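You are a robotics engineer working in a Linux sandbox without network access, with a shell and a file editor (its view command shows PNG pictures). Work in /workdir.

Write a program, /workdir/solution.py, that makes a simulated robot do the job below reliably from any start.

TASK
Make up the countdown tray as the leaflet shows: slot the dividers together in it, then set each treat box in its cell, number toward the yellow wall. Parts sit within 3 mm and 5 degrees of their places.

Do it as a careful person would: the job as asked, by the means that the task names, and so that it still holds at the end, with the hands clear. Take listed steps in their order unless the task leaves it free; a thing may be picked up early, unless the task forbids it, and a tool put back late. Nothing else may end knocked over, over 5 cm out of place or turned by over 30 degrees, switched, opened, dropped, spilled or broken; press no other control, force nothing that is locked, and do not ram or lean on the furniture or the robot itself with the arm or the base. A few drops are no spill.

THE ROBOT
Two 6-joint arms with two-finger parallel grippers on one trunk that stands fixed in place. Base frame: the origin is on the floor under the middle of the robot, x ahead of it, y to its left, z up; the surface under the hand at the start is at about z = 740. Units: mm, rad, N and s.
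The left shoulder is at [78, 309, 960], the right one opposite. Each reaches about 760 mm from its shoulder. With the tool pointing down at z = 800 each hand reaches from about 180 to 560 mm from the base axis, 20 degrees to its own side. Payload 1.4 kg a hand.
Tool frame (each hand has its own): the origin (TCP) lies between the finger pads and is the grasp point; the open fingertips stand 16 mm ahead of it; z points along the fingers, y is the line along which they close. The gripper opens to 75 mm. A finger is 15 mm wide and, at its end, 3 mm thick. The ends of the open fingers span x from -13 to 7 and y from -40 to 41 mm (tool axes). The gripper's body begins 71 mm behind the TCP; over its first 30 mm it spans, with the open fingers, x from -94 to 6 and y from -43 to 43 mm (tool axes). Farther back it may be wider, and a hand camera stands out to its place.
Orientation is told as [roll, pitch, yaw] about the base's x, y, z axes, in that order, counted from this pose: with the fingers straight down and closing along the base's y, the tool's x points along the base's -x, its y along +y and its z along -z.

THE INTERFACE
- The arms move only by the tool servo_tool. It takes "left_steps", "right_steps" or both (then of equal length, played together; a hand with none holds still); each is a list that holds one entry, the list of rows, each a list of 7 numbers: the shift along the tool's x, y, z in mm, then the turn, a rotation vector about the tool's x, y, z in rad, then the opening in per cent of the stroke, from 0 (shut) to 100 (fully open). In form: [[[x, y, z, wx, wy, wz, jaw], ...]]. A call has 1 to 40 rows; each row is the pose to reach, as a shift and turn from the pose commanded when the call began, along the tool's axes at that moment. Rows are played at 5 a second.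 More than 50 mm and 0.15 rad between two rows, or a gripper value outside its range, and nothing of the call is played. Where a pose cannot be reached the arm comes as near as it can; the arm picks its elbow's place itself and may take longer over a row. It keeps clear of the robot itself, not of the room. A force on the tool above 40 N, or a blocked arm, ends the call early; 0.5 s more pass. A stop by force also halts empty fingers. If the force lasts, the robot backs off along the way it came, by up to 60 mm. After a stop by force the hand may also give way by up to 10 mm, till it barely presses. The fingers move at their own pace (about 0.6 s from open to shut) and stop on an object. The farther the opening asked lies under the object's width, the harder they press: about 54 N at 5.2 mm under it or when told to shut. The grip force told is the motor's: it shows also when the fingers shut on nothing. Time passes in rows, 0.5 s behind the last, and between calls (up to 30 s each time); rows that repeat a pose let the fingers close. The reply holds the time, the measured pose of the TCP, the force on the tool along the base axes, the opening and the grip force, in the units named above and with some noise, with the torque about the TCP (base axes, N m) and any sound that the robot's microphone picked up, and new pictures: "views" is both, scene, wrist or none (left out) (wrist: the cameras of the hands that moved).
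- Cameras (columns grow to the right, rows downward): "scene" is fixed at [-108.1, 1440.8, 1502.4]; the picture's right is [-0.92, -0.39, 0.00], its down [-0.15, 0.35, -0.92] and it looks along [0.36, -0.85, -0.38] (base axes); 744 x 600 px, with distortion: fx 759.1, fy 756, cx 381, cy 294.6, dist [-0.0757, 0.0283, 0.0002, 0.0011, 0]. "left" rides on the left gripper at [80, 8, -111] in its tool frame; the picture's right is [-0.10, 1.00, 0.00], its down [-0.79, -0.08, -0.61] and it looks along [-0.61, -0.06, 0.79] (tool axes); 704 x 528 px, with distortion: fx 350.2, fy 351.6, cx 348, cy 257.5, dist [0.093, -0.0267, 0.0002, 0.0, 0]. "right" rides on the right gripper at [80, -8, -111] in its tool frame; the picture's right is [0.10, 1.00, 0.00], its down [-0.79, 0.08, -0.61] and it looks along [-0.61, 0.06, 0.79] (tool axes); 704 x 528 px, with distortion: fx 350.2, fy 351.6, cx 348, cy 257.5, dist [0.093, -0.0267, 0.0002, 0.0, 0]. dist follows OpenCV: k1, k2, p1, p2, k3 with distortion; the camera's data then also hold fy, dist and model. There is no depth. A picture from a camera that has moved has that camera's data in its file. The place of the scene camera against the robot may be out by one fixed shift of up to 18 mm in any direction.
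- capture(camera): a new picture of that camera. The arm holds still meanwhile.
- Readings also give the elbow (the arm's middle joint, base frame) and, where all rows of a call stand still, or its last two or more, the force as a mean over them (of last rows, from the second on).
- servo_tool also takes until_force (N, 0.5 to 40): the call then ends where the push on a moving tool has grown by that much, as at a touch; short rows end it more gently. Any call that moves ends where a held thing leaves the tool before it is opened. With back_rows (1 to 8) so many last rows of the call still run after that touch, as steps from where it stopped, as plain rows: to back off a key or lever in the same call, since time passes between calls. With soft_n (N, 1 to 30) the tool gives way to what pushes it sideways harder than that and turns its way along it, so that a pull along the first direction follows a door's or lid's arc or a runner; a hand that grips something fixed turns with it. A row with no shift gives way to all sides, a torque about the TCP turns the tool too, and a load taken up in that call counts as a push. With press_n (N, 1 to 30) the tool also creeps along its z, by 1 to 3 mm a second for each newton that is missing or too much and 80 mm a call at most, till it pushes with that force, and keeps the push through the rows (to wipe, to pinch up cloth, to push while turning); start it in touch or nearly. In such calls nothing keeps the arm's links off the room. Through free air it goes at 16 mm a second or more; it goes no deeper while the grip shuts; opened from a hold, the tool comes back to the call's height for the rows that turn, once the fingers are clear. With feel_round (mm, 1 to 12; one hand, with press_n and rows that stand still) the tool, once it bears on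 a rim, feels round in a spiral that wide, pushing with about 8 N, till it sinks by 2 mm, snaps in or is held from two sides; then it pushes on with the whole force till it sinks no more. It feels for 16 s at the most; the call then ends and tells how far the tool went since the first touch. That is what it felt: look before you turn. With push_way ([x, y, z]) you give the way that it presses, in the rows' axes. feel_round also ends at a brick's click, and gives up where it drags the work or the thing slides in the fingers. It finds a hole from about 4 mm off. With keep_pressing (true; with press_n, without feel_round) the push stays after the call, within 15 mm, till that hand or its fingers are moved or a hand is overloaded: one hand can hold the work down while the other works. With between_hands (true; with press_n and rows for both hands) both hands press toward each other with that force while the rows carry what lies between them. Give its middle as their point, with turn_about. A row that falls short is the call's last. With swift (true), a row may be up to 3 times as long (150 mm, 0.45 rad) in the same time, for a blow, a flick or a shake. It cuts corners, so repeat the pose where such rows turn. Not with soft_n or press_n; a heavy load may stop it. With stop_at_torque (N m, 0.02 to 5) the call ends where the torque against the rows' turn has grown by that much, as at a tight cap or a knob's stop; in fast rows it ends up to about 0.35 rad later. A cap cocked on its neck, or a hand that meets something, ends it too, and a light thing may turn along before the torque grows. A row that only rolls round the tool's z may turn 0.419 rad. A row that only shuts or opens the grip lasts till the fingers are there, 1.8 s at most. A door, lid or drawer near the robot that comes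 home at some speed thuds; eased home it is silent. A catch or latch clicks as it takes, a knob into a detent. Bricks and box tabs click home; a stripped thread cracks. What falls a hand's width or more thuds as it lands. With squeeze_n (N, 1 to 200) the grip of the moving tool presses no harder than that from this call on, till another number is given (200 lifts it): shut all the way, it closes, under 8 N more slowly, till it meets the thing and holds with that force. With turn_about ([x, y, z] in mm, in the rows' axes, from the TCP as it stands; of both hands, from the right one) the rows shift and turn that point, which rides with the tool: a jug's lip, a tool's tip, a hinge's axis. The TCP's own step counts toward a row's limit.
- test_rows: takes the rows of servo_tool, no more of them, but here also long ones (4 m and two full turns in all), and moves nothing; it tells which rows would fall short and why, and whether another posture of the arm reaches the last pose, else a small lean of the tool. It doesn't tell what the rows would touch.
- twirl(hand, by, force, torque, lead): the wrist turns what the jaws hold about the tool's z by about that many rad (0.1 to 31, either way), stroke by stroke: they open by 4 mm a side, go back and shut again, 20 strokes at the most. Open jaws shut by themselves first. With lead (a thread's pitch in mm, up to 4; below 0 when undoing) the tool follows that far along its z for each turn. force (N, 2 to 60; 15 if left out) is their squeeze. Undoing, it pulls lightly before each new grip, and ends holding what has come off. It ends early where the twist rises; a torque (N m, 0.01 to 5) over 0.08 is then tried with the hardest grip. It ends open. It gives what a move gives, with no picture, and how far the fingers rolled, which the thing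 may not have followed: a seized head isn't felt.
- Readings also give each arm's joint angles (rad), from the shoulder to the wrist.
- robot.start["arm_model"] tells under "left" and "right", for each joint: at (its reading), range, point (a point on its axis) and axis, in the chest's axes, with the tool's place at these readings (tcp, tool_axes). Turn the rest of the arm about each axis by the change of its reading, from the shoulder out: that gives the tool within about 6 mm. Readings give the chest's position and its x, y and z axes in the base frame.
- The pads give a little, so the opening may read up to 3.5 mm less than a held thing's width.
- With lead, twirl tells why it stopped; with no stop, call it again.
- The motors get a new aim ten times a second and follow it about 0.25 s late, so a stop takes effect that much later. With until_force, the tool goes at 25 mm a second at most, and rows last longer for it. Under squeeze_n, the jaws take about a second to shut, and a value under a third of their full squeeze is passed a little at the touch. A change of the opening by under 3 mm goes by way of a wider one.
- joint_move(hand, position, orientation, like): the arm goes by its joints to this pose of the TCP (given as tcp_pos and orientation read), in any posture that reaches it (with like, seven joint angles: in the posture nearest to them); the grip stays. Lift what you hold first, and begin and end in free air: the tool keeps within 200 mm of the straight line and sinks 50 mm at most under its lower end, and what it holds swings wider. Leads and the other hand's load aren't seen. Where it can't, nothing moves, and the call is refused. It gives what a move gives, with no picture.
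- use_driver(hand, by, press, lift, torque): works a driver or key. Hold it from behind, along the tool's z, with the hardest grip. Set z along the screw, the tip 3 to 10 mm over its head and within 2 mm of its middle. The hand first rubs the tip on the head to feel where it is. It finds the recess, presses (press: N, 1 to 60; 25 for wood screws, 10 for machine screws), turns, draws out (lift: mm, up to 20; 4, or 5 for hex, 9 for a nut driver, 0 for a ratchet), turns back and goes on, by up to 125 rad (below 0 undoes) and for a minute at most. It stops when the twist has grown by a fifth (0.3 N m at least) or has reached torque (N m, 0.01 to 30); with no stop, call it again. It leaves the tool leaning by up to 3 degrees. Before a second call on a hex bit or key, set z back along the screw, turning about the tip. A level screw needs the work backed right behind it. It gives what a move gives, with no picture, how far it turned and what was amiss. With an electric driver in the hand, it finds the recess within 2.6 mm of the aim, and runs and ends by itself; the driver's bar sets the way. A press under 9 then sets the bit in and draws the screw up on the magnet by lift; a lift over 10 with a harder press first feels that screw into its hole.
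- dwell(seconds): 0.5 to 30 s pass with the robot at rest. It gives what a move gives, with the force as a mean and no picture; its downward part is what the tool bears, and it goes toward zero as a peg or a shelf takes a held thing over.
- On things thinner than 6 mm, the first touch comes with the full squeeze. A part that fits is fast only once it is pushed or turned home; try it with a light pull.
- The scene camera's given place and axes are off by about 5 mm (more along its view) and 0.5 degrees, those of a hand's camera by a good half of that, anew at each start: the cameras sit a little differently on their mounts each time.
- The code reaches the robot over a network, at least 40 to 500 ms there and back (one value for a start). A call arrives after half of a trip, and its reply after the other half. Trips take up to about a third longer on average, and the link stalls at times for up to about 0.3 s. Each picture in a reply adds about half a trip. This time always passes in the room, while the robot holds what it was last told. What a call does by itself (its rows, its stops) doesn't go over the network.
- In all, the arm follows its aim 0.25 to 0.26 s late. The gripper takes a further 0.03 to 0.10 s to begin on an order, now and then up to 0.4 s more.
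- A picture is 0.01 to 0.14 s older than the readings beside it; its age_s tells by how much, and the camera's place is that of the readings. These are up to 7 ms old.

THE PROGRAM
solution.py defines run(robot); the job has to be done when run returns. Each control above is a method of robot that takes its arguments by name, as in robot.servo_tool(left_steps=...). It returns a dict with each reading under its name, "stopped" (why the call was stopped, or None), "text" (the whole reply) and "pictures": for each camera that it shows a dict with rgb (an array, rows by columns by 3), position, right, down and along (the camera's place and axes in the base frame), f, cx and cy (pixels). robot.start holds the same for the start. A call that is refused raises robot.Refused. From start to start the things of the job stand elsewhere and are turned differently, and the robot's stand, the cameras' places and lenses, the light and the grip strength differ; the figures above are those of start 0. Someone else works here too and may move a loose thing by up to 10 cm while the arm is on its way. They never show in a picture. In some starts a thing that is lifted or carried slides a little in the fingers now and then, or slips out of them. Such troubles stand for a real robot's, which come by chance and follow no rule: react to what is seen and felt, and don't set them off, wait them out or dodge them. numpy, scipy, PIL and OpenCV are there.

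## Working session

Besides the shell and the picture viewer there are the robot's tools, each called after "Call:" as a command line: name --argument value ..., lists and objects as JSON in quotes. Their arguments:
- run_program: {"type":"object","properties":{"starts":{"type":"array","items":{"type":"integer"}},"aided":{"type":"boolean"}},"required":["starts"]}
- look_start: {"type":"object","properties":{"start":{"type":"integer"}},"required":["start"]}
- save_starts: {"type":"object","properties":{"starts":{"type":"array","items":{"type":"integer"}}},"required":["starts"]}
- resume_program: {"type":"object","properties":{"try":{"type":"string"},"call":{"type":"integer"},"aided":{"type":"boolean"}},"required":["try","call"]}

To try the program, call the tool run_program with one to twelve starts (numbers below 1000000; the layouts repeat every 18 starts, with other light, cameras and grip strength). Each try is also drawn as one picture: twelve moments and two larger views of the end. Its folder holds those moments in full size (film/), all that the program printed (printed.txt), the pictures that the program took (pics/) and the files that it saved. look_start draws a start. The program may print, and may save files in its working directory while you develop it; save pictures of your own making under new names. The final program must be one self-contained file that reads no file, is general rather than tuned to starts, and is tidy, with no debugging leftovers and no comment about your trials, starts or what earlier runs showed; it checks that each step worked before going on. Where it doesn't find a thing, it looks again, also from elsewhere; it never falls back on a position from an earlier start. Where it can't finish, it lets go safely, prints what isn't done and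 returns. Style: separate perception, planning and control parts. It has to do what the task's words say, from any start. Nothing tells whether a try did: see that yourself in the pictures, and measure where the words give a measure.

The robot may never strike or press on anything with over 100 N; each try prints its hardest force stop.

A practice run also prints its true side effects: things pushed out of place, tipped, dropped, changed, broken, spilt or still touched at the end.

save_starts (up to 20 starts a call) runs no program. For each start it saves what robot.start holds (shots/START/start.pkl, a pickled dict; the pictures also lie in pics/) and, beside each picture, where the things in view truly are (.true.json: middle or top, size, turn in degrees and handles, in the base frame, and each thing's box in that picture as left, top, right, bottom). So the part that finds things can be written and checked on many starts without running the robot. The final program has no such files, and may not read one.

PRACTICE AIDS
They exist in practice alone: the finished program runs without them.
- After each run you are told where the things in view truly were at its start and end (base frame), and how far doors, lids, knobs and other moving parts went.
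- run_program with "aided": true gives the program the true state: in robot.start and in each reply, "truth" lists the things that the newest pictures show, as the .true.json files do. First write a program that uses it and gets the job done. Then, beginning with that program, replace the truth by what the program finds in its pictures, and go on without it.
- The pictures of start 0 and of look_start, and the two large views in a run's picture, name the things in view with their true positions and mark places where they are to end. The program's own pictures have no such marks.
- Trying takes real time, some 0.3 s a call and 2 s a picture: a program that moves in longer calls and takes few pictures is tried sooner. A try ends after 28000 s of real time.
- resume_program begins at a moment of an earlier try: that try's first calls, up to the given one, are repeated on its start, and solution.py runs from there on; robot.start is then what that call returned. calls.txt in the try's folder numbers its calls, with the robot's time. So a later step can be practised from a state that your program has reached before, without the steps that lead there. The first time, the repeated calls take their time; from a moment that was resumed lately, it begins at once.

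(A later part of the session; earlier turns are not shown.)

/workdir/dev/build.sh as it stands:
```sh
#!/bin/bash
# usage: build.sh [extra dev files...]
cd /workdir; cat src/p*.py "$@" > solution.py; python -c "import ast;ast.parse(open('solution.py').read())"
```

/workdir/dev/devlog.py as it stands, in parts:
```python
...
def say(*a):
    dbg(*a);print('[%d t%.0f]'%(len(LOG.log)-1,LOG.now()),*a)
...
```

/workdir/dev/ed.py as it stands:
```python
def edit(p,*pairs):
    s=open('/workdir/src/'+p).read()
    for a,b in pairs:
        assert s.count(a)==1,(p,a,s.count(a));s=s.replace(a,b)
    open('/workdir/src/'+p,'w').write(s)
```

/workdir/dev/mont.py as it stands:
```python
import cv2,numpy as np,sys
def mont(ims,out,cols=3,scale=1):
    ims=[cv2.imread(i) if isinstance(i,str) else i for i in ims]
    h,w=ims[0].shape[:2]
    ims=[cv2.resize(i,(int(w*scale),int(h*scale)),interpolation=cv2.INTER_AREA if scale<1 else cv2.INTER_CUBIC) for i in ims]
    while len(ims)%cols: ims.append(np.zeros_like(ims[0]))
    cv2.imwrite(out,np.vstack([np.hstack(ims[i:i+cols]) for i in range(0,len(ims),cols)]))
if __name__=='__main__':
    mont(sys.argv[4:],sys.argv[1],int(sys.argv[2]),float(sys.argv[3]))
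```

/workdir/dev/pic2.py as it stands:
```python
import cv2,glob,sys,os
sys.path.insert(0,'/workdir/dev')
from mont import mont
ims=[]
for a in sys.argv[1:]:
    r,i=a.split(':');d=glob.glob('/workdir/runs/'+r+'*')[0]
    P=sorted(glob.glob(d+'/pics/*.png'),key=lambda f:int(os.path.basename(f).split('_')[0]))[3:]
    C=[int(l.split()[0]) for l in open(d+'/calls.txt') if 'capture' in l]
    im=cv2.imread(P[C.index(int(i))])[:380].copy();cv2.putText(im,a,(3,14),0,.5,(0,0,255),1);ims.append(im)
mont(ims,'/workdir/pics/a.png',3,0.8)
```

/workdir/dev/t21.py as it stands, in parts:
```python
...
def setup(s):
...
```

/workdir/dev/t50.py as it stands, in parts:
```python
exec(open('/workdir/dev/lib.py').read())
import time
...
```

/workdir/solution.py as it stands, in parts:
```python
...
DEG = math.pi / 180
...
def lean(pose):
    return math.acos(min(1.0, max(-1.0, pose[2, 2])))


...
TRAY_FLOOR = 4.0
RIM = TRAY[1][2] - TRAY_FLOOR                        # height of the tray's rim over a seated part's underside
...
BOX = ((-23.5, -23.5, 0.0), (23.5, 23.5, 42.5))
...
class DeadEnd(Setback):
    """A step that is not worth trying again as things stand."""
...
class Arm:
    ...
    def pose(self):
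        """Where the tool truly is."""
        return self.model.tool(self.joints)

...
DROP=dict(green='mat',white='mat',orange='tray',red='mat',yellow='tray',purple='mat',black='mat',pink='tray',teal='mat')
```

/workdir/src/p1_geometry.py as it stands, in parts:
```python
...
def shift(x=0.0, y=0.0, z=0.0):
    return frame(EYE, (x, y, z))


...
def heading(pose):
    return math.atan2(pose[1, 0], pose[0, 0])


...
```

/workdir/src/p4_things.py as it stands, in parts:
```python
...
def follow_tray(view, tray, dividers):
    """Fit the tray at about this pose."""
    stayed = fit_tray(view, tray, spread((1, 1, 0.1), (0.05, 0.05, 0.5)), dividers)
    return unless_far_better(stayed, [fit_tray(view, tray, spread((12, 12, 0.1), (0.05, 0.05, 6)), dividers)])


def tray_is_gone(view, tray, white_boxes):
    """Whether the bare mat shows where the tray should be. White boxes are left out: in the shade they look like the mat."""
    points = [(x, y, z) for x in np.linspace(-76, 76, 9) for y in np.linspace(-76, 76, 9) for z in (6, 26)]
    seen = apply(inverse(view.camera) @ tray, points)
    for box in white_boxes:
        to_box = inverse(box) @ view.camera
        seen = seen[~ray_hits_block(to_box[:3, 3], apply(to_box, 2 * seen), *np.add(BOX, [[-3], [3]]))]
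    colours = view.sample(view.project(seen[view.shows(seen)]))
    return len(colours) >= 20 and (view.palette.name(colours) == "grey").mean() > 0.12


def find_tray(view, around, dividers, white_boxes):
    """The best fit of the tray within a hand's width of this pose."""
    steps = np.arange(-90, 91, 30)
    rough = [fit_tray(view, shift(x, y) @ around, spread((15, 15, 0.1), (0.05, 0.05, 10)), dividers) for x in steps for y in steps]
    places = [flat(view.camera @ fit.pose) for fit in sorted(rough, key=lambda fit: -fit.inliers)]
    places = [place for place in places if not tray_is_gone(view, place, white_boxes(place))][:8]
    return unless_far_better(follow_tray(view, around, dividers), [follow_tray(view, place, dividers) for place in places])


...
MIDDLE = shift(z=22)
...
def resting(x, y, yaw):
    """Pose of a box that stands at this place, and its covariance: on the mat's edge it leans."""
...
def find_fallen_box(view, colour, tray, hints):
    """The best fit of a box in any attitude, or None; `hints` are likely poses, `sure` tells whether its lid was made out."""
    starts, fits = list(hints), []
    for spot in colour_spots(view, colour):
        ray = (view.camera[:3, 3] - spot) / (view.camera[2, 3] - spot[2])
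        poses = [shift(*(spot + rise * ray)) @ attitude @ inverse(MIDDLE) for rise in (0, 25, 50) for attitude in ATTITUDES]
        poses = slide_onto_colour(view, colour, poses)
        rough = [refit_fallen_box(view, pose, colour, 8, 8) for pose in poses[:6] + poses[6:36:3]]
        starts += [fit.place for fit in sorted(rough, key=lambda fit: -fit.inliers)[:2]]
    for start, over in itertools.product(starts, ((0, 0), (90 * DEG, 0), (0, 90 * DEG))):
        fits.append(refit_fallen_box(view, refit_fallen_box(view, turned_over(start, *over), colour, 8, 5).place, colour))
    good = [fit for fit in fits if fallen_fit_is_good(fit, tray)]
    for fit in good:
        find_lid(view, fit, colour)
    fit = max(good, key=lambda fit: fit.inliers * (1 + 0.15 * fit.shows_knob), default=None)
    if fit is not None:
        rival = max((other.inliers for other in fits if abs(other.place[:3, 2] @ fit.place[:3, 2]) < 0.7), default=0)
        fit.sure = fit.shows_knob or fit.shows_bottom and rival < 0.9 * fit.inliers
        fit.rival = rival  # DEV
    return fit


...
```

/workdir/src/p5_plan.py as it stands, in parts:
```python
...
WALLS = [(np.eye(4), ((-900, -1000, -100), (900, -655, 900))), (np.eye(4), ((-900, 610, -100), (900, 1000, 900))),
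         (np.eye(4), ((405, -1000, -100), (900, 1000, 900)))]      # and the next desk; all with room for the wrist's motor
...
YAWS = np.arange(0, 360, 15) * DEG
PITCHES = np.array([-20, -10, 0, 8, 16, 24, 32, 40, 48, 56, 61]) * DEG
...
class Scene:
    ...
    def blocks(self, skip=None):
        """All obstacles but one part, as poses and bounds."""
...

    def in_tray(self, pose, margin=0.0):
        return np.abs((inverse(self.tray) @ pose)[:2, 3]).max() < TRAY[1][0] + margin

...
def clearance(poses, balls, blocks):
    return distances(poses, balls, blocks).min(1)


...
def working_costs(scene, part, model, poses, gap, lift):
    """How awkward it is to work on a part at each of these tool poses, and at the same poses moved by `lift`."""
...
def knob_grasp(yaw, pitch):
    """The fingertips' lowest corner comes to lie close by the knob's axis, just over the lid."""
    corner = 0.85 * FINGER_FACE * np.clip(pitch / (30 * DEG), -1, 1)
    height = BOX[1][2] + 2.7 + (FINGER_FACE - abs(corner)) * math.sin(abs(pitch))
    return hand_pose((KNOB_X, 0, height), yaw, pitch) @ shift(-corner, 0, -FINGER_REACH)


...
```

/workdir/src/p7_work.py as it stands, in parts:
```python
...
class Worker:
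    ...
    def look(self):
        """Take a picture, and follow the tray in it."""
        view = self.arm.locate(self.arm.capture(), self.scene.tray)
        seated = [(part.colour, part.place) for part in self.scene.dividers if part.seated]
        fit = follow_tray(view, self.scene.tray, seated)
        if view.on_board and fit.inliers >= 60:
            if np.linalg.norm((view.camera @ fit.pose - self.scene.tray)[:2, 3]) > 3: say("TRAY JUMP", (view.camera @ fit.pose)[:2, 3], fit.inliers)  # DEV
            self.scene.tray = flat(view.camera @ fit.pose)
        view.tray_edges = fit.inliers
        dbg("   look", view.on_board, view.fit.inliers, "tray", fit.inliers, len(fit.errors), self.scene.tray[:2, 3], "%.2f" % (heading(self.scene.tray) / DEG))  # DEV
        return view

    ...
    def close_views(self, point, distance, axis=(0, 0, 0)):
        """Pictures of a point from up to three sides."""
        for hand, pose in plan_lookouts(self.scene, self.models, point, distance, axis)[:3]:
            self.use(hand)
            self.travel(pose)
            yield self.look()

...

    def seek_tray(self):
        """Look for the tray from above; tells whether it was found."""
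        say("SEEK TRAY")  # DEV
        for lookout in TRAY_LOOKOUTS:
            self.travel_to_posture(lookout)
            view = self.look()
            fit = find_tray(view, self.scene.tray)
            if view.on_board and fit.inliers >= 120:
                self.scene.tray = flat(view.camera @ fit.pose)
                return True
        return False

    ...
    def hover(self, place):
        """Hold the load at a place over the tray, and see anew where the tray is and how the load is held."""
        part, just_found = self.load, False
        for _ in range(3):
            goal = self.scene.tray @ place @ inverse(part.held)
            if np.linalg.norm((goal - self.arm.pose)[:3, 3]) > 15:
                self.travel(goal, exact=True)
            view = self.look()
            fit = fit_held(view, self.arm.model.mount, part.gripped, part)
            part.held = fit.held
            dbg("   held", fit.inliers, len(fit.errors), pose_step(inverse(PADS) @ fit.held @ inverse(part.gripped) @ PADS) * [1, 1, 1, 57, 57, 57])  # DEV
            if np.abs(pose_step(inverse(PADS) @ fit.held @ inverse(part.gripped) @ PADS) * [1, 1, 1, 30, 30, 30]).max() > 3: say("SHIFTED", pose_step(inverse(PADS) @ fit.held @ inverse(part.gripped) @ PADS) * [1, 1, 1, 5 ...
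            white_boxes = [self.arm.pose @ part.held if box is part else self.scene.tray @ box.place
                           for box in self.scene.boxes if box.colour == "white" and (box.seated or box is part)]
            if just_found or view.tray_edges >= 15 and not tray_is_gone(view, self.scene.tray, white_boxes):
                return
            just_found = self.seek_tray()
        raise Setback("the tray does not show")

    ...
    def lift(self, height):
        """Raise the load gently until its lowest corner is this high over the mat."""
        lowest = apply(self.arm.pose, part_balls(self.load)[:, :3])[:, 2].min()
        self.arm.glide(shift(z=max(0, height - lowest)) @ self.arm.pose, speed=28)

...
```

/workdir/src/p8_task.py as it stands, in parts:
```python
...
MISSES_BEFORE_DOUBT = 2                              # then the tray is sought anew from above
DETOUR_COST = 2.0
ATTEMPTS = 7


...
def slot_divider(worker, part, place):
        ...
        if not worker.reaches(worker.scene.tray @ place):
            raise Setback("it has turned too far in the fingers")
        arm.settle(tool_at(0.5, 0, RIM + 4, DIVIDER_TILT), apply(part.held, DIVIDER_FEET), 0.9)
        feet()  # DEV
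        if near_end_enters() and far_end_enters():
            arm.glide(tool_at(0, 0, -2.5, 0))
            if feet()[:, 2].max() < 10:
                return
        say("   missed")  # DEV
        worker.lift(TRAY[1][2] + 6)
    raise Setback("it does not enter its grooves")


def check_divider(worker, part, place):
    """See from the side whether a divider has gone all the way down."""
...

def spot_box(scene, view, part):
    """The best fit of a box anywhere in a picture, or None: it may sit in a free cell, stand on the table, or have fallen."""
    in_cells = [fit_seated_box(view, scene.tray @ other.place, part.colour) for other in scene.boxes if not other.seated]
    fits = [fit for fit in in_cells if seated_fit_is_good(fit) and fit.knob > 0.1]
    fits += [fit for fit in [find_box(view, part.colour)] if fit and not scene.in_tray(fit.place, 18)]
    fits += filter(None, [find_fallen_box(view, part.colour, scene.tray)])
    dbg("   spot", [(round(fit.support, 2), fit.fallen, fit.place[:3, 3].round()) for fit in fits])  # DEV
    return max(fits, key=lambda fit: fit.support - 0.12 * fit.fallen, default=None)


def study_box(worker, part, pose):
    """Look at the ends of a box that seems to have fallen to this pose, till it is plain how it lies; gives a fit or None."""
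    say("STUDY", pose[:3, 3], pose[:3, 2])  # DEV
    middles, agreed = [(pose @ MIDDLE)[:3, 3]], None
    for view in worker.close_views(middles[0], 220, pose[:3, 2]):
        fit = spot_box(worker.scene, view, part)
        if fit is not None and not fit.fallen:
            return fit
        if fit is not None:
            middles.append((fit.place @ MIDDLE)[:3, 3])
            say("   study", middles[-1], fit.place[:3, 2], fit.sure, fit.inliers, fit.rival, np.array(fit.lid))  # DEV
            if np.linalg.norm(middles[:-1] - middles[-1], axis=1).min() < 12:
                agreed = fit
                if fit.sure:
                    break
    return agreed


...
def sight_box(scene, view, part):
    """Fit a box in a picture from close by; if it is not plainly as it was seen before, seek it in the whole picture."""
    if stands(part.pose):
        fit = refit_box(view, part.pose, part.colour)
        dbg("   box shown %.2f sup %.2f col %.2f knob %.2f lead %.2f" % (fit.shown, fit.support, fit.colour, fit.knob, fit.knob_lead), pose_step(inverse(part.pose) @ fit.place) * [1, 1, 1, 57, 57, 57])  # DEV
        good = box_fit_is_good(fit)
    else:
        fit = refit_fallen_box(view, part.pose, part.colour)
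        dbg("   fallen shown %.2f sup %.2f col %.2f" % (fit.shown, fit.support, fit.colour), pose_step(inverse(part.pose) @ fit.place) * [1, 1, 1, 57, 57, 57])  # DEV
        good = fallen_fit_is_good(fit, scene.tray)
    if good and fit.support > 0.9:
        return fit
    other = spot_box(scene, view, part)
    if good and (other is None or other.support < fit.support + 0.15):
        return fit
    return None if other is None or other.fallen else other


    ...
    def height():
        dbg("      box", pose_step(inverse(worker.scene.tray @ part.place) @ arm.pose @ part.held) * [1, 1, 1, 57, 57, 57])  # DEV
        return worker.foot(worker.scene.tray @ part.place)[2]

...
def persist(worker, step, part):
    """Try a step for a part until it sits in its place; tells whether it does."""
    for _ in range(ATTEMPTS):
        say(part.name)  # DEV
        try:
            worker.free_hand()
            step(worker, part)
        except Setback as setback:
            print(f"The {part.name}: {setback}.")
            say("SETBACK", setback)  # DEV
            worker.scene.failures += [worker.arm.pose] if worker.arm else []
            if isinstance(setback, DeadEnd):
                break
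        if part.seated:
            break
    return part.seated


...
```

```bash
cd /workdir; cat > /tmp/e.py <<'E'
import sys;sys.path.insert(0,'/workdir/dev')
from ed import edit
edit('p4_things.py',
('''    fit = max(good, key=lambda fit: fit.inliers * (1 + 0.15 * fit.shows_knob), default=None)
''','''    fit = max(good, key=lambda fit: fit.inliers * (1 + 0.15 * fit.shows_knob - 0.1 * (lean(fit.place) > 165 * DEG)), default=None)
'''))
edit('p8_task.py',
('''def spot_box(scene, view, part):''','''def spot_box(scene, view, part, hints=()):'''),
('''[find_fallen_box(view, part.colour, scene.tray)]''','''[find_fallen_box(view, part.colour, scene.tray, hints)]'''),
('''    middles, agreed = [(pose @ MIDDLE)[:3, 3]], None
    for view in worker.close_views(middles[0], 220, pose[:3, 2]):
        fit = spot_box(worker.scene, view, part)
        if fit is not None and not fit.fallen:
            return fit
        if fit is not None:
            middles.append((fit.place @ MIDDLE)[:3, 3])
            say("   study", middles[-1], fit.place[:3, 2], fit.sure, fit.inliers, fit.rival, np.array(fit.lid))  # DEV
            if np.linalg.norm(middles[:-1] - middles[-1], axis=1).min() < 12:
                agreed = fit
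                if fit.sure:
                    break
    return agreed
''','''    sightings, agreed = [pose], []
    for view in worker.close_views((pose @ MIDDLE)[:3, 3], 220, pose[:3, 2]):
        fit = spot_box(worker.scene, view, part, sightings)
        if fit is None:
            continue
        if fit.fallen: say("   study", (fit.place @ MIDDLE)[:3, 3], fit.place[:3, 2], fit.sure, fit.inliers, fit.rival, np.array(fit.lid))  # DEV
        agrees = any(np.linalg.norm(((fit.place - other) @ MIDDLE)[:3, 3]) < 12 for other in sightings)
        if not fit.fallen or agrees and fit.sure:
            return fit
        sightings.append(fit.place)
        agreed += [fit] if agrees else []
    return max(agreed, key=lambda fit: fit.support, default=None)
'''),
('''    other = spot_box(scene, view, part)
''','''    other = spot_box(scene, view, part, [part.pose])
'''),
('''                return
        say("   missed")  # DEV
        worker.lift(TRAY_FLOOR + BOX[1][2] + 7)
''','''                return
        say("   missed")  # DEV
        if misses >= MISSES_BEFORE_DOUBT and height() > RIM + 8:
            raise DeadEnd("something lies in its cell")
        worker.lift(TRAY_FLOOR + BOX[1][2] + 7)
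'''),
('''    for _ in range(ATTEMPTS):
''','''    reasons = collections.Counter()
    for _ in range(ATTEMPTS):
'''),
('''            if isinstance(setback, DeadEnd):
''','''            reasons[str(setback)] += 1
            if isinstance(setback, DeadEnd) or reasons[str(setback)] == ATTEMPTS_ALIKE:
'''),
('''ATTEMPTS = 7
''','''ATTEMPTS, ATTEMPTS_ALIKE = 7, 4                      # for one part: in all, and with the same setback
'''))
edit('p7_work.py',
('''        seated = [(part.colour, part.place) for part in self.scene.dividers if part.seated]
        fit = follow_tray(view, self.scene.tray, seated)
''','''        fit = follow_tray(view, self.scene.tray, self.scene.seated_dividers())
'''),
('''            fit = find_tray(view, self.scene.tray)
''','''            fit = find_tray(view, self.scene.tray, self.scene.seated_dividers(), self.white_boxes)
'''),
('''            white_boxes = [self.arm.pose @ part.held if box is part else self.scene.tray @ box.place
                           for box in self.scene.boxes if box.colour == "white" and (box.seated or box is part)]
            if just_found or view.tray_edges >= 15 and not tray_is_gone(view, self.scene.tray, white_boxes):
''','''            if just_found or view.tray_edges >= 15 and not tray_is_gone(view, self.scene.tray, self.white_boxes):
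'''),
('''    def seek_tray(self):
''','''    def white_boxes(self, tray):
        """Poses of the white boxes that are in the fingers or in the tray, if that has this pose."""
        return [self.arm.pose @ box.held if box is self.load else tray @ box.place
                for box in self.scene.boxes if box.colour == "white" and (box.seated or box is self.load)]

    def seek_tray(self):
'''))
edit('p5_plan.py',
('''    def in_tray(self, pose, margin=0.0):
''','''    def seated_dividers(self):
        return [(part.colour, part.place) for part in self.dividers if part.seated]

    def in_tray(self, pose, margin=0.0):
'''))
edit('p4_things.py',
('''    """Whether the bare mat shows where the tray should be. White boxes are left out: in the shade they look like the mat."""
''','''    """Whether the bare mat shows where the tray should be, apart from `white_boxes(tray)`: in the shade they look like it."""
'''),
('''    for box in white_boxes:
''','''    for box in white_boxes(tray):
'''),
('''tray_is_gone(view, place, white_boxes(place))''','''tray_is_gone(view, place, white_boxes)'''))
E
python /tmp/e.py; cat dev/t50.py; bash dev/build.sh dev/devlog.py; grep -c "DROP" solution.py
```

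```text
exec(open('/workdir/dev/lib.py').read())
import time
n=0;t0=time.time()
for run in sys.argv[1:]:
    V=run_views(run);fin={}
    for i,v in V.items():
        if v.caller not in ('survey','search_views','check_divider'): continue
        for p in v.parts[4:]:
            if find_box(v,p['colour']): continue
            f=find_fallen_box(v,p['colour'],v.tray);n+=1
            if f is None: continue
            known=v.tray@p['place'] if p['seated'] else p['pose'] if p['pose'] is not None else [o for o in V.values() if o.i>18][0].parts[4+v.parts[4:].index(p)]['pose']
            d=None if known is None else np.linalg.norm((f.place@MIDDLE-known@MIDDLE)[:3,3]).round()
            print(run[-2:],i,p['colour'],'off',d,'lean',round(lean(f.place)/DEG),'sure',f.sure,(f.place@MIDDLE)[:3,3].round(),'sup %.2f sh %.2f'%(f.support,f.shown),'seated' if p['seated'] else '')
print(n,time.time()-t0)
0
```

Call:
run_program --starts '[114,115,116,117,118,119]'

```text
start 114: the program ran to its end; ended at 658 s after 270 calls; force stops 0; side effects: none; picture: runs/016_start114/film.png
truly, at the start (base frame, mm): black divider middle [530.0, 320.0, 760.0], turned 0.0 degrees; purple divider middle [530.0, 362.0, 760.0], turned 0.0 degrees; black divider middle [530.0, 404.0, 760.0], turned 0.0 degrees; purple divider middle [530.0, 446.0, 760.0], turned 0.0 degrees; orange treat box middle [533.0, -83.0, 775.0], turned 0.0 degrees; white treat box middle [624.0, 635.0, 769.0], turned -9.0 degrees; green treat box middle [515.0, -279.0, 772.0], turned 90.0 degrees; purple treat box middle [537.0, -172.0, 775.0], turned -113.0 degrees; yellow treat box middle [327.0, 260.0, 769.0], turned 138.0 degrees; red treat box middle [532.0, 5.0, 775.0], turned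 -156.0 degrees; teal treat box middle [427.0, -237.0, 775.0], turned -124.0 degrees; pink treat box middle [446.0, 588.0, 769.0], turned 20.0 degrees; black treat box middle [699.0, -176.0, 775.0], turned 107.0 degrees; countdown project board middle [565.0, 145.0, 747.0], turned -90.0 degrees; countdown tray middle [530.0, 195.0, 762.0], turned -90.0 degrees
truly, at the end (base frame, mm): black divider middle [556.0, 195.0, 764.0], turned -90.0 degrees; purple divider middle [529.0, 169.0, 764.0], turned 0.0 degrees; black divider middle [503.0, 195.0, 764.0], turned -90.0 degrees; purple divider middle [529.0, 222.0, 764.0], turned 0.0 degrees; orange treat box middle [581.0, 248.0, 779.0], turned -90.0 degrees; white treat box middle [582.0, 195.0, 779.0], turned -90.0 degrees; green treat box middle [581.0, 143.0, 779.0], turned -90.0 degrees; purple treat box middle [529.0, 249.0, 779.0], turned -90.0 degrees; yellow treat box middle [530.0, 195.0, 779.0], turned -90.0 degrees; red treat box middle [529.0, 142.0, 779.0], turned -90.0 degrees; teal treat box middle [476.0, 248.0, 779.0], turned -90.0 degrees; pink treat box middle [477.0, 195.0, 779.0], turned -90.0 degrees; black treat box middle [475.0, 143.0, 779.0], turned -90.0 degrees
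[18 t23] black divider
[37 t78]    divider 160 160 [-80.54   0.02  -0.11  80.46   0.15   0.31]
[37 t78] black divider
[54 t121]    divider 154 162 [-80.5   -0.04  -0.27  80.5    0.01   0.12]
[54 t121] purple divider
[71 t162]    divider 163 163 [-80.58   0.01  -0.19  80.42  -0.17   0.27]
[71 t162] purple divider
[90 t211]    divider 162 162 [-80.59   0.    -1.12  80.4   -0.23   0.7 ]
[90 t211] green treat box
[114 t273] white treat box
[128 t306] orange treat box
[154 t373] red treat box
[168 t405] yellow treat box
[181 t438] purple treat box
[206 t499] black treat box
[231 t563] pink treat box
[244 t596] teal treat box
The tray is made up.
real 870 cpu 38 calls 271 pics 62

start 115: the program ran to its end; ended at 809 s after 288 calls; force stops 0; side effects: none; picture: runs/016_start115/film.png
truly, at the start (base frame, mm): black divider middle [530.0, 220.0, 760.0], turned 0.0 degrees; purple divider middle [530.0, 262.0, 760.0], turned 0.0 degrees; black divider middle [530.0, 304.0, 760.0], turned 0.0 degrees; purple divider middle [530.0, 346.0, 760.0], turned 0.0 degrees; orange treat box middle [531.0, -420.0, 769.0], turned -43.0 degrees; white treat box middle [714.0, 451.0, 774.0], turned 146.0 degrees; green treat box middle [334.0, -223.0, 769.0], turned 66.0 degrees; purple treat box middle [721.0, -284.0, 774.0], turned -51.0 degrees; yellow treat box middle [721.0, 315.0, 774.0], turned 147.0 degrees; red treat box middle [692.0, -34.0, 775.0], turned 60.0 degrees; teal treat box middle [593.0, -138.0, 775.0], turned -18.0 degrees; pink treat box middle [592.0, 497.0, 769.0], turned 108.0 degrees; black treat box middle [404.0, -316.0, 773.0], turned -17.0 degrees
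truly, at the end (base frame, mm): black divider middle [558.0, 96.0, 764.0], turned -90.0 degrees; purple divider middle [532.0, 70.0, 764.0], turned 0.0 degrees; black divider middle [505.0, 97.0, 764.0], turned -90.0 degrees; purple divider middle [532.0, 123.0, 764.0], turned 0.0 degrees; orange treat box middle [585.0, 149.0, 779.0], turned -90.0 degrees; white treat box middle [585.0, 97.0, 779.0], turned -90.0 degrees; green treat box middle [584.0, 45.0, 779.0], turned -90.0 degrees; purple treat box middle [811.0, -268.0, 769.0], turned -40.0 degrees; yellow treat box middle [532.0, 97.0, 779.0], turned -90.0 degrees; red treat box middle [532.0, 45.0, 779.0], turned -90.0 degrees; teal treat box middle [479.0, 150.0, 779.0], turned -90.0 degrees; pink treat box middle [478.0, 96.0, 779.0], turned -90.0 degrees; black treat box middle [478.0, 43.0, 779.0], turned -90.0 degrees
[18 t29] black divider
[35 t81]    divider 141 141 [-80.56   0.06   0.11  80.44   0.23   0.47]
[35 t81] black divider
[57 t149]    divider 159 159 [-80.57   0.07   0.82  80.43   0.21   0.29]
[57 t149] purple divider
[74 t193]    divider 146 154 [-80.53   0.05  -0.6   80.47  -0.05   0.14]
[74 t193] purple divider
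[92 t240]    divider 151 160 [-80.5    0.08  -1.22  80.49   0.02   0.23]
[92 t240] green treat box
[117 t310] white treat box
[140 t370] orange treat box
[164 t436] red treat box
[189 t511] yellow treat box
[212 t572] purple treat box
[215 t583] MOVED purple treat box [ 81.73 -45.54  12.64  -7.09  -7.68  10.39]
The purple treat box: it is out of reach.
[215 t583] SETBACK it is out of reach
[215 t583] purple treat box
[215 t583] SEARCH purple treat box [ 279.35 -362.59   -5.97]
[217 t590]    found [ 279.25 -362.82   -5.85] [-0.  0.  1.] False
The purple treat box: it is out of reach.
[217 t590] SETBACK it is out of reach
[217 t590] purple treat box
[217 t590] SEARCH purple treat box [ 279.25 -362.82   -5.85]
[219 t597]    found [ 279.3  -362.76   -5.83] [0. 0. 1.] False
The purple treat box: it is out of reach.
[219 t597] SETBACK it is out of reach
[219 t597] purple treat box
[219 t597] SEARCH purple treat box [ 279.3  -362.76   -5.83]
[221 t604]    found [ 279.46 -362.66   -5.82] [-0.  0.  1.] False
The purple treat box: it is out of reach.
[221 t604] SETBACK it is out of reach
[221 t604] black treat box
[235 t644] pink treat box
[250 t692] teal treat box
[278 t768] purple treat box
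[278 t768] SEARCH purple treat box [ 279.46 -362.66   -5.82]
[281 t778]    found [ 279.3  -362.62   -5.91] [-0.  0.  1.] False
The purple treat box: it is out of reach.
[281 t778] SETBACK it is out of reach
[281 t778] purple treat box
[281 t778] SEARCH purple treat box [ 279.3  -362.62   -5.91]
[283 t784]    found [ 279.28 -362.65   -5.89] [-0.  0.  1.] False
The purple treat box: it is out of reach.
[283 t784] SETBACK it is out of reach
[283 t784] purple treat box
[283 t784] SEARCH purple treat box [ 279.28 -362.65   -5.89]
[285 t791]    found [ 279.22 -362.64   -5.93] [-0.  0.  1.] False
The purple treat box: it is out of reach.
[285 t791] SETBACK it is out of reach
[285 t791] purple treat box
[285 t791] SEARCH purple treat box [ 279.22 -362.64   -5.93]
[287 t799]    found [ 279.39 -362.63   -5.89] [-0.  0.  1.] False
The purple treat box: it is out of reach.
[287 t799] SETBACK it is out of reach
Not in place: purple treat box.
real 1052 cpu 79 calls 289 pics 69

start 116: the program ran to its end; ended at 637 s after 266 calls; force stops 0; side effects: none; picture: runs/016_start116/film.png
truly, at the start (base frame, mm): black divider middle [530.0, 120.0, 760.0], turned 0.0 degrees; purple divider middle [530.0, 162.0, 760.0], turned 0.0 degrees; black divider middle [530.0, 204.0, 760.0], turned 0.0 degrees; purple divider middle [530.0, 246.0, 760.0], turned 0.0 degrees; orange treat box middle [417.0, -352.0, 775.0], turned 85.0 degrees; white treat box middle [303.0, 222.0, 769.0], turned 175.0 degrees; green treat box middle [677.0, -370.0, 775.0], turned 149.0 degrees; purple treat box middle [516.0, -165.0, 775.0], turned -5.0 degrees; yellow treat box middle [670.0, 311.0, 775.0], turned -32.0 degrees; red treat box middle [401.0, -233.0, 773.0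], turned 38.0 degrees; teal treat box middle [658.0, -520.0, 769.0], turned 36.0 degrees; pink treat box middle [657.0, 152.0, 775.0], turned 136.0 degrees; black treat box middle [430.0, -436.0, 775.0], turned 110.0 degrees; countdown tray middle [530.0, -5.0, 762.0], turned -90.0 degrees; countdown project board middle [565.0, -55.0, 747.0], turned -90.0 degrees
truly, at the end (base frame, mm): purple divider middle [530.0, -31.0, 764.0], turned 0.0 degrees; black divider middle [504.0, -4.0, 764.0], turned -90.0 degrees; purple divider middle [530.0, 22.0, 764.0], turned 0.0 degrees; orange treat box middle [583.0, 49.0, 779.0], turned -90.0 degrees; white treat box middle [582.0, -4.0, 779.0], turned -90.0 degrees; green treat box middle [583.0, -56.0, 779.0], turned -90.0 degrees; purple treat box middle [530.0, 49.0, 779.0], turned -89.0 degrees; yellow treat box middle [530.0, -4.0, 779.0], turned -90.0 degrees; red treat box middle [530.0, -58.0, 779.0], turned -89.0 degrees; teal treat box middle [477.0, 49.0, 779.0], turned -90.0 degrees; pink treat box middle [477.0, -3.0, 779.0], turned -90.0 degrees; black treat box middle [477.0, -57.0, 779.0], turned -90.0 degrees
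[18 t21] black divider
[37 t73]    divider 156 157 [-80.51  -0.03   0.61  80.49  -0.01  -0.02]
[37 t73] black divider
[55 t116]    divider 140 144 [-80.55   0.08   1.04  80.45   0.24   0.84]
[55 t116] purple divider
[74 t160]    divider 131 132 [-80.59  -0.05   0.02  80.4   -0.28   0.47]
[74 t160] purple divider
[95 t206]    divider 146 146 [-80.6   -0.05   0.34  80.4   -0.25   0.38]
[95 t206] green treat box
[110 t244] white treat box
[125 t284] orange treat box
[152 t350] red treat box
[166 t387] yellow treat box
[181 t422] purple treat box
[194 t455] black treat box
[209 t492] pink treat box
[235 t553] teal treat box
The tray is made up.
real 852 cpu 37 calls 267 pics 58

start 117: the program ran to its end; ended at 636 s after 261 calls; force stops 0; side effects: none; picture: runs/016_start117/film.png
truly, at the start (base frame, mm): black divider middle [530.0, 120.0, 760.0], turned 0.0 degrees; purple divider middle [530.0, 162.0, 760.0], turned 0.0 degrees; black divider middle [530.0, 204.0, 760.0], turned 0.0 degrees; purple divider middle [530.0, 246.0, 760.0], turned 0.0 degrees; orange treat box middle [354.0, -251.0, 769.0], turned 54.0 degrees; white treat box middle [677.0, 216.0, 775.0], turned -108.0 degrees; green treat box middle [511.0, -321.0, 775.0], turned -109.0 degrees; purple treat box middle [453.0, -394.0, 775.0], turned -96.0 degrees; yellow treat box middle [512.0, 393.0, 769.0], turned 158.0 degrees; red treat box middle [481.0, -227.0, 775.0], turned 100.0 degrees; teal treat box middle [556.0, -155.0, 775.0], turned 170.0 degrees; pink treat box middle [400.0, 158.0, 773.0], turned 167.0 degrees; black treat box middle [671.0, -302.0, 775.0], turned -139.0 degrees; countdown tray middle [530.0, -5.0, 762.0], turned -90.0 degrees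; countdown project board middle [565.0, -55.0, 747.0], turned -90.0 degrees
truly, at the end (base frame, mm): black divider middle [560.0, -7.0, 764.0], turned -90.0 degrees; purple divider middle [533.0, -34.0, 764.0], turned 0.0 degrees; black divider middle [507.0, -7.0, 764.0], turned -90.0 degrees; purple divider middle [533.0, 19.0, 764.0], turned 0.0 degrees; orange treat box middle [587.0, 47.0, 779.0], turned -90.0 degrees; white treat box middle [587.0, -6.0, 779.0], turned -90.0 degrees; green treat box middle [586.0, -61.0, 779.0], turned -89.0 degrees; purple treat box middle [534.0, 46.0, 779.0], turned -90.0 degrees; yellow treat box middle [535.0, -6.0, 779.0], turned -90.0 degrees; red treat box middle [535.0, -60.0, 779.0], turned -90.0 degrees; teal treat box middle [480.0, 46.0, 779.0], turned -90.0 degrees; pink treat box middle [482.0, -7.0, 779.0], turned -90.0 degrees; black treat box middle [481.0, -61.0, 779.0], turned -90.0 degrees
[18 t22] black divider
[38 t84]    divider 156 159 [-80.55   0.07   0.14  80.45   0.27   0.74]
[38 t84] black divider
[58 t136]    divider 157 157 [-80.58   0.11   0.96  80.42   0.35   0.6 ]
[58 t136] purple divider
[77 t182]    divider 144 144 [-80.56   0.03  -0.53  80.44  -0.15   0.65]
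[77 t182] purple divider
[95 t223]    divider 148 148 [-80.58  -0.04   0.24  80.42  -0.2    0.48]
[95 t223] green treat box
[98 t232] MOVED green treat box [ 53.64 -41.06  -0.36   0.08   0.02   1.43]
[111 t261] white treat box
[127 t299] orange treat box
[152 t364] red treat box
The red treat box: it is not where it was seen.
[155 t375] SETBACK it is not where it was seen
[155 t375] red treat box
[155 t375] SEARCH red treat box [ -49.09 -221.94   -0.01]
[157 t382]    found [ -49.09 -221.85   -0.04] [-0. -0.  1.] False
[172 t421] yellow treat box
[192 t472]    missed
[201 t490] purple treat box
[215 t524] black treat box
[229 t555] pink treat box
[243 t591] teal treat box
The tray is made up.
real 877 cpu 42 calls 262 pics 60

start 118: the program ran to its end; ended at 697 s after 242 calls; force stops 0; side effects: none; picture: runs/016_start118/film.png
truly, at the start (base frame, mm): black divider middle [480.0, 120.0, 760.0], turned 0.0 degrees; purple divider middle [480.0, 162.0, 760.0], turned 0.0 degrees; black divider middle [480.0, 204.0, 760.0], turned 0.0 degrees; purple divider middle [480.0, 246.0, 760.0], turned 0.0 degrees; orange treat box middle [571.0, -208.0, 775.0], turned -94.0 degrees; white treat box middle [552.0, 320.0, 775.0], turned 171.0 degrees; green treat box middle [634.0, -116.0, 775.0], turned 63.0 degrees; purple treat box middle [389.0, -235.0, 775.0], turned 109.0 degrees; yellow treat box middle [640.0, 174.0, 775.0], turned 89.0 degrees; red treat box middle [575.0, -393.0, 775.0], turned -6.0 degrees; teal treat box middle [446.0, -525.0, 769.0], turned 17.0 degrees; pink treat box middle [489.0, 445.0, 769.0], turned 122.0 degrees; black treat box middle [250.0, -335.0, 769.0], turned 85.0 degrees; countdown tray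 middle [480.0, -5.0, 762.0], turned -90.0 degrees; countdown project board middle [515.0, -55.0, 747.0], turned -90.0 degrees
truly, at the end (base frame, mm): black divider middle [507.0, -5.0, 764.0], turned -90.0 degrees; purple divider middle [480.0, -32.0, 764.0], turned 0.0 degrees; black divider middle [454.0, -5.0, 764.0], turned -90.0 degrees; purple divider middle [481.0, 21.0, 764.0], turned 0.0 degrees; orange treat box middle [533.0, 46.0, 779.0], turned -90.0 degrees; white treat box middle [533.0, -5.0, 779.0], turned -90.0 degrees; green treat box middle [533.0, -60.0, 779.0], turned -90.0 degrees; purple treat box middle [480.0, 46.0, 779.0], turned -90.0 degrees; yellow treat box middle [480.0, -5.0, 779.0], turned -90.0 degrees; red treat box middle [480.0, -59.0, 779.0], turned -90.0 degrees; teal treat box middle [428.0, 46.0, 779.0], turned -90.0 degrees; pink treat box middle [426.0, -7.0, 779.0], turned -90.0 degrees; black treat box middle [427.0, -60.0, 779.0], turned -90.0 degrees
[18 t30] black divider
[35 t85]    divider 144 144 [-80.56   0.08   0.92  80.44   0.25   0.34]
[35 t85] black divider
[53 t137]    divider 154 154 [-80.61   0.11   0.48  80.39   0.34   0.6 ]
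[53 t137] purple divider
[70 t185]    divider 146 146 [-80.57   0.02  -0.5   80.43  -0.13   0.24]
[70 t185] purple divider
[89 t237]    divider 156 156 [-80.63  -0.07   0.51  80.37  -0.32   0.68]
[89 t237] green treat box
[113 t307] white treat box
[128 t353] orange treat box
[143 t396] red treat box
[157 t434] yellow treat box
[182 t509] purple treat box
[195 t548] black treat box
[209 t590] pink treat box
[223 t635] teal treat box
The tray is made up.
real 862 cpu 34 calls 243 pics 56

start 119: the program ran to its end; ended at 675 s after 262 calls; force stops 0; side effects: none; picture: runs/016_start119/film.png
truly, at the start (base frame, mm): black divider middle [530.0, 120.0, 760.0], turned 0.0 degrees; purple divider middle [530.0, 162.0, 760.0], turned 0.0 degrees; black divider middle [530.0, 204.0, 760.0], turned 0.0 degrees; purple divider middle [530.0, 246.0, 760.0], turned 0.0 degrees; orange treat box middle [338.0, -234.0, 769.0], turned -146.0 degrees; white treat box middle [472.0, 420.0, 769.0], turned 127.0 degrees; green treat box middle [499.0, -234.0, 775.0], turned 169.0 degrees; purple treat box middle [616.0, -446.0, 775.0], turned 155.0 degrees; yellow treat box middle [473.0, 289.0, 775.0], turned 163.0 degrees; red treat box middle [707.0, -205.0, 775.0], turned -91.0 degrees; teal treat box middle [668.0, -349.0, 775.0], turned 37.0 degrees; pink treat box middle [671.0, 318.0, 775.0], turned 21.0 degrees; black treat box middle [333.0, -447.0, 769.0], turned -100.0 degrees; countdown tray middle [530.0, -5.0, 762.0], turned -90.0 degrees; countdown project board middle [565.0, -55.0, 747.0], turned -90.0 degrees
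truly, at the end (base frame, mm): purple divider middle [534.0, -31.0, 764.0], turned 0.0 degrees; black divider middle [508.0, -5.0, 764.0], turned -90.0 degrees; purple divider middle [534.0, 21.0, 764.0], turned 0.0 degrees; orange treat box middle [587.0, 48.0, 779.0], turned -90.0 degrees; white treat box middle [588.0, -6.0, 779.0], turned -90.0 degrees; green treat box middle [587.0, -59.0, 779.0], turned -90.0 degrees; purple treat box middle [534.0, 48.0, 779.0], turned -90.0 degrees; yellow treat box middle [534.0, -5.0, 779.0], turned -90.0 degrees; red treat box middle [535.0, -58.0, 779.0], turned -90.0 degrees; teal treat box middle [482.0, 48.0, 779.0], turned -90.0 degrees; pink treat box middle [483.0, -6.0, 779.0], turned -90.0 degrees; black treat box middle [481.0, -58.0, 779.0], turned -90.0 degrees
[18 t25] black divider
[37 t80]    divider 144 144 [-80.55   0.11   0.93  80.45   0.28   0.68]
[37 t80] black divider
[59 t144]    divider 151 154 [-80.58   0.1    1.02  80.42   0.29   0.88]
[59 t144] purple divider
[79 t193]    divider 142 143 [-80.56   0.04  -0.68  80.44  -0.15   0.12]
[79 t193] purple divider
[96 t233]    divider 143 146 [-80.55   0.07  -0.94  80.45  -0.07  -0.44]
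[96 t233] green treat box
[110 t268] white treat box
[137 t341] orange treat box
[153 t385] red treat box
[169 t425] yellow treat box
[184 t466] purple treat box
[200 t508] black treat box
[214 t541] pink treat box
[229 t580] teal treat box
The tray is made up.
real 897 cpu 35 calls 263 pics 56
```

```bash
cd /workdir; for d in runs/*; do s=${d##*start}; m=$(grep -h "MOVED\|left the tool;.*\[\]\|not where" $d/printed.txt 2>/dev/null | grep -v "^The" | cut -c1-70 | tr -s ' ' | head -3 | tr '\n' '|'); echo "L$((s%18)) ${d#runs/} $m"; done | sort -V | cut -c1-200; python dev/pic2.py 016_start115:{215,217} 016_start117:{155,157,191}
```

```text
L0 007_start36 
L0 011_start72 [125 t312] CALL stopped in row 2 (right hand): the held thing left |[260 t647] SETBACK it is not where it was seen|
L1 007_start19 
L1 010_start55 [128 t288] CALL stopped in row 10 (right hand): the held thing left|[220 t491] MOVED pink treat box [ 50.95 -62.67 5.63 -0.42 -9.8 -1|
L1 011_start73 [148 t327] SETBACK it is not where it was seen|
L1 013_start91 [151 t341] SETBACK it is not where it was seen|
L2 005_start20 
L2 008_start38 
L2 009_start56 [219 t534] SETBACK it is not where it was seen|[223 t545] SETBACK it is not where it was seen|[227 t555] SETBACK it is not where it was seen|
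L2 013_start92 [147 t346] MOVED orange treat box [ -0.5 0.2 -0.19 0.58 -0.14 |[149 t351] SETBACK it is not where it was seen|[159 t379] SETBACK it is not where it was seen|
L2 014_start110 [167 t385] MOVED orange treat box [47.77 40.62 0.6 0.01 -0.09 0.11|[169 t388] SETBACK it is not where it was seen|[190 t428] SETBACK it is not where it was seen|
L3 008_start39 
L3 014_start111 [115 t297] CALL stopped in row 7 (right hand): the held thing left |[186 t470] SETBACK it is not where it was seen|[194 t502] SETBACK it is not where it was seen|
L4 011_start76 [175 t450] MOVED yellow treat box [ -0.53 0.28 -0.56 0.62 |[192 t496] MOVED purple treat box [-49.44 42.67 -0.15 -0.02 -0. |
L4 015_start112 [300 t763] CALL stopped in row 8 (right hand): the held thing left |[393 t997] SETBACK it is not where it was seen|[409 t1055] SETBACK it is not where it was seen|
L5 008_start41 
L5 011_start77 
L5 013_start95 
L5 015_start113 [144 t366] CALL stopped in row 9 (right hand): the held thing left |[329 t774] CALL stopped in row 8 (right hand): the held thing left |[384 t907] SETBACK it is not where it was seen|
L6 010_start60 
L6 011_start78 
L6 013_start96 
L6 016_start114 
L7 008_start43 
L7 010_start61 
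L7 016_start115 [215 t583] MOVED purple treat box [ 81.73 -45.54 12.64 -7.09 -7.68 |
L8 010_start62 
L8 011_start80 [111 t267] MOVED white treat box [ 61.49 -69.4 0.53 -0.48 -0.1 |[240 t598] CALL stopped in row 13 (right hand): the held thing left|
L8 013_start98 
L8 016_start116 
L9 002_start9 
L9 010_start63 
L9 016_start117 [98 t232] MOVED green treat box [ 53.64 -41.06 -0.36 0.08 0.02 |[155 t375] SETBACK it is not where it was seen|
L10 016_start118 
L11 010_start65 [227 t531] MOVED teal treat box [26.86 57.85 0.03 0.05 0.05 3.14]|
L11 016_start119 
L12 004_start12 
L12 008_start48  [call 122] stopped in row 9 (right hand): the held thing left the t| [call 138] stopped in row 8 (right hand): the held thing left the t|
L12 009_start66 [148 t369] CALL stopped in row 7 (left hand): the held thing left t|[156 t381] MOVED white treat box [ 43.17 86.22 0.5 3.2 6.98 -|
L15 003_start15 
L15 006_start33 
L15 008_start51 
L15 013_start105 [105 t246] SETBACK it is not where it was seen|
```

View /workdir/pics/a.png

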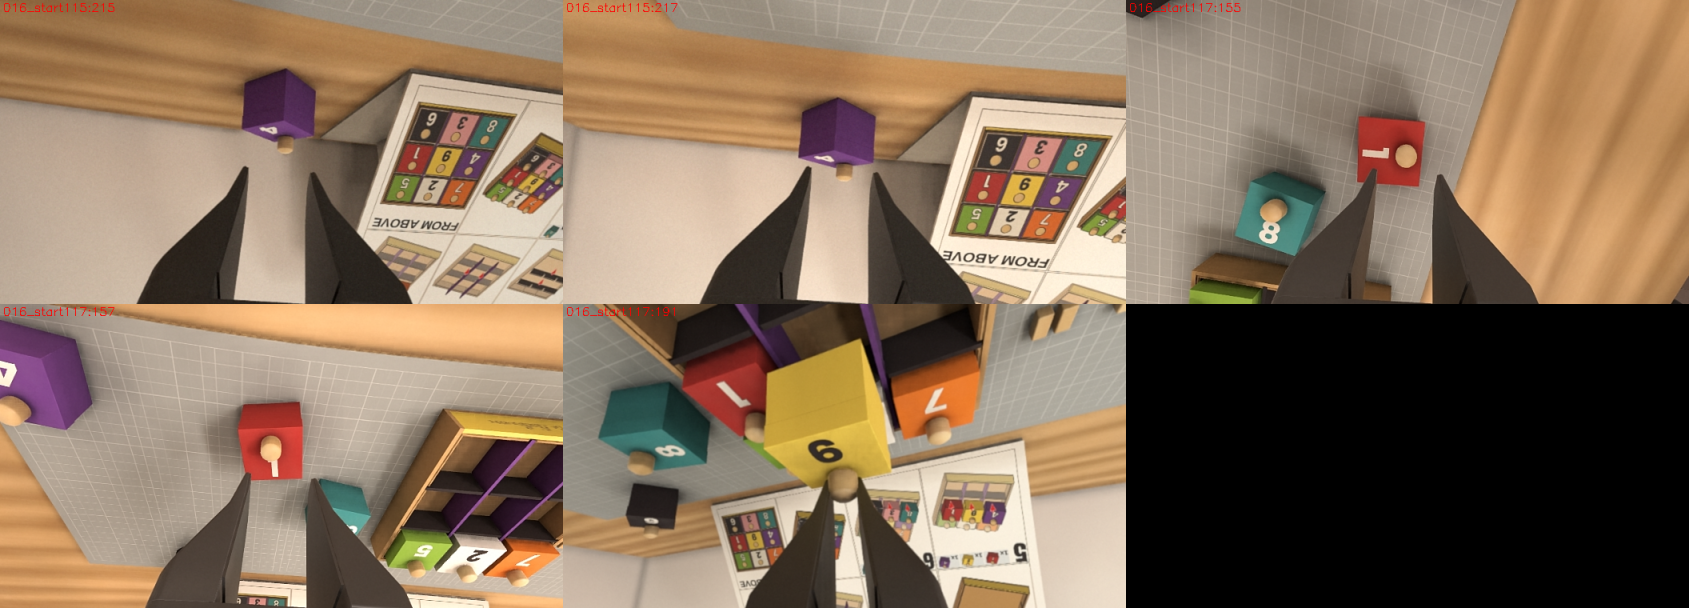

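```bash
cd /workdir; grep "^ 155" runs/016_start117/debug.txt | cut -c1-200; cat dev/t21.py
```

```text
 155    look True 947 tray 80 83 [ 3.72 -1.33] -0.23
 155    box shown 0.95 sup 0.85 col 1.00 knob 1.00 lead 1.47 [-0.23  0.01  0.08 -0.29 -0.13  0.01]
 155    spot [(0.85, False, array([ -49., -222.,    0.])), (1.01, True, array([ -51., -222.,    1.]))]
 155 SETBACK it is not where it was seen
 155 red treat box
 155 SEARCH red treat box [ -49.09 -221.94   -0.01]
exec(open('/workdir/dev/lib.py').read())
import time
def setup(s):
    T=truth(s);tr=T['tray'];sc=Scene();sc.base=shift(-tr[0],-tr[1],-746)
    models={}
    for h in SIDE:
        m=ArmModel(h,np.eye(4));m.root=shift(-tr[0],-tr[1])@m.root;m.state[4]=0;models[h]=m
    for p,y in zip(sc.dividers,(125,209,167,251)): p.pose=shift(y=y)
    for p in sc.boxes:
        t=T.get(p.name)
        if t: p.pose=shift(t['centre'][0]-tr[0],t['centre'][1]-tr[1],t['foot_top_z'][0]-746+(2 if t['tilt'] else 0))@turn(z=(t['yaw']+90)*DEG)
    return sc,models,tr
def pb(p,m): p.held=inverse(m.grasp);return part_balls(p)
def pit(g): return round(math.asin(np.clip(-g[2,0],-1,1))/DEG)
if __name__=='__main__':
  for s in map(int,sys.argv[1:]):
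    sc,models,tr=setup(s);t0=time.time();out=[]
    for p in sc.dividers:
        m=plan_divider(sc,models,p)
        if m is None: out.append('NONE');continue
        G=sc.tray@p.place@turn(z=m.flip);md=models[m.hand]
        r=plan_route(md,shift(z=15)@p.pose@m.grasp,shift(z=40)@G@m.grasp,np.vstack([hand_balls(m.hand,3),pb(p,m)]),sc.blocks(p))
        out.append('%s%.1f p%d o%d h%s'%(m.hand[0],m.cost,pit(m.grasp),round(apply(m.grasp,(0,0,16))[0]),r and round((md.tool(r[len(r)//2])@inverse(m.grasp))[2,3])));p.seated=True
    print(s,tr,out);out=[]
    for p in sc.boxes:
        if p.pose is None: p.seated=True;continue
        o=p.colour
        for k in range(4):
            m=plan_box(sc,models,p,2.0+2*k)
            if m is None: o+=' NONE';break
            G=sc.tray@p.place if m.goal is None else m.goal;md=models[m.hand]
            r=plan_route(md,shift(z=15)@p.pose@m.grasp,shift(z=40)@G@m.grasp,np.vstack([hand_balls(m.hand,14),pb(p,m)]),sc.blocks(p))
            o+=' %s%.1f p%d h%s'%(m.hand[0],m.cost,pit(m.grasp),r and round((md.tool(r[len(r)//2])@inverse(m.grasp))[2,3]))
            if m.goal is None: break
            p.pose=m.goal;o+=' >'
        p.seated=True;out.append(o)
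    print('   ',' | '.join(out),round(time.time()-t0,1))
```

```bash
cd /workdir; cat > dev/t63.py <<'E'
src=open('/workdir/dev/t21.py').read().split("if __name__")[0];exec(src)
rng=np.random.default_rng(int(sys.argv[1]))
G=[knob_grasp(y,p) for y in YAWS for p in PITCHES]
n=bad=0
for s in map(int,sys.argv[2:]):
    sc,models,tr=setup(s)
    for p in sc.dividers: p.seated=True
    for p in sc.boxes:
        if p.pose is None: continue
        P=p.pose;k=0
        for _ in range(40):
            a=rng.uniform(0,6.283);d=rng.uniform(60,100);xy=P[:2,3]+d*np.array([math.cos(a),math.sin(a)])
            p.pose=resting(*xy,heading(P))[0]
            raised=[b for b in sc.blocks(p)[:-0 or None] if b[1][1][2]>0 and b not in () and not any(b[1] is w[1] for w in WALLS)]
            if clearance([p.pose],np.array([[0,0,20,33.]]),raised)[0]<3 or xy[0]+tr[0]<205: continue
            k+=1;n+=1
            ok=any(np.isfinite(working_costs(sc,p,m,[p.pose@g for g in G],32,shift(z=20))).any() for m in models.values())
            if not ok: bad+=1;print(s,p.colour,(P[:2,3]+tr).round(),'->',(xy+tr).round(),'r=%.0f'%min(np.hypot(xy[0]+tr[0]-60,xy[1]+tr[1]-w*300) for w in(-1,1)))
            if k==6: break
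        p.pose=P;p.seated=True
print(n,bad)
E
python dev/t63.py 0 0 1 2 3 4 5 6 7 8 > /tmp/o1 & python dev/t63.py 1 9 10 11 12 13 14 15 16 17 > /tmp/o2; wait; cat /tmp/o1 /tmp/o2
```

```text
5 teal [ 709. -214.] -> [ 784. -263.] r=725
7 white [714. 451.] -> [780. 486.] r=744
7 white [714. 451.] -> [752. 516.] r=725
7 white [714. 451.] -> [807. 459.] r=763
474 4
13 white [668.  62.] -> [685. -10.] r=689
480 1
```

```bash
cd /workdir; cat > /tmp/e.py <<'E'
import sys;sys.path.insert(0,'/workdir/dev')
from ed import edit
edit('p8_task.py',
('''    return max(fits, key=lambda fit: fit.support - 0.12 * fit.fallen, default=None)
''','''    return max(fits, key=credit, default=None)
'''),
('''    if good and (other is None or other.support < fit.support + 0.15):
''','''    if good and (other is None or credit(other) < credit(fit) + 0.15):
'''),
('''def spot_box(''','''def credit(fit):
    """For choosing among fits of a box; one that was free to lie in any way has it easier."""
    return fit.support - 0.12 * fit.fallen


def spot_box('''))
E
python /tmp/e.py; bash dev/build.sh dev/devlog.py
```

```text
(no output)
```

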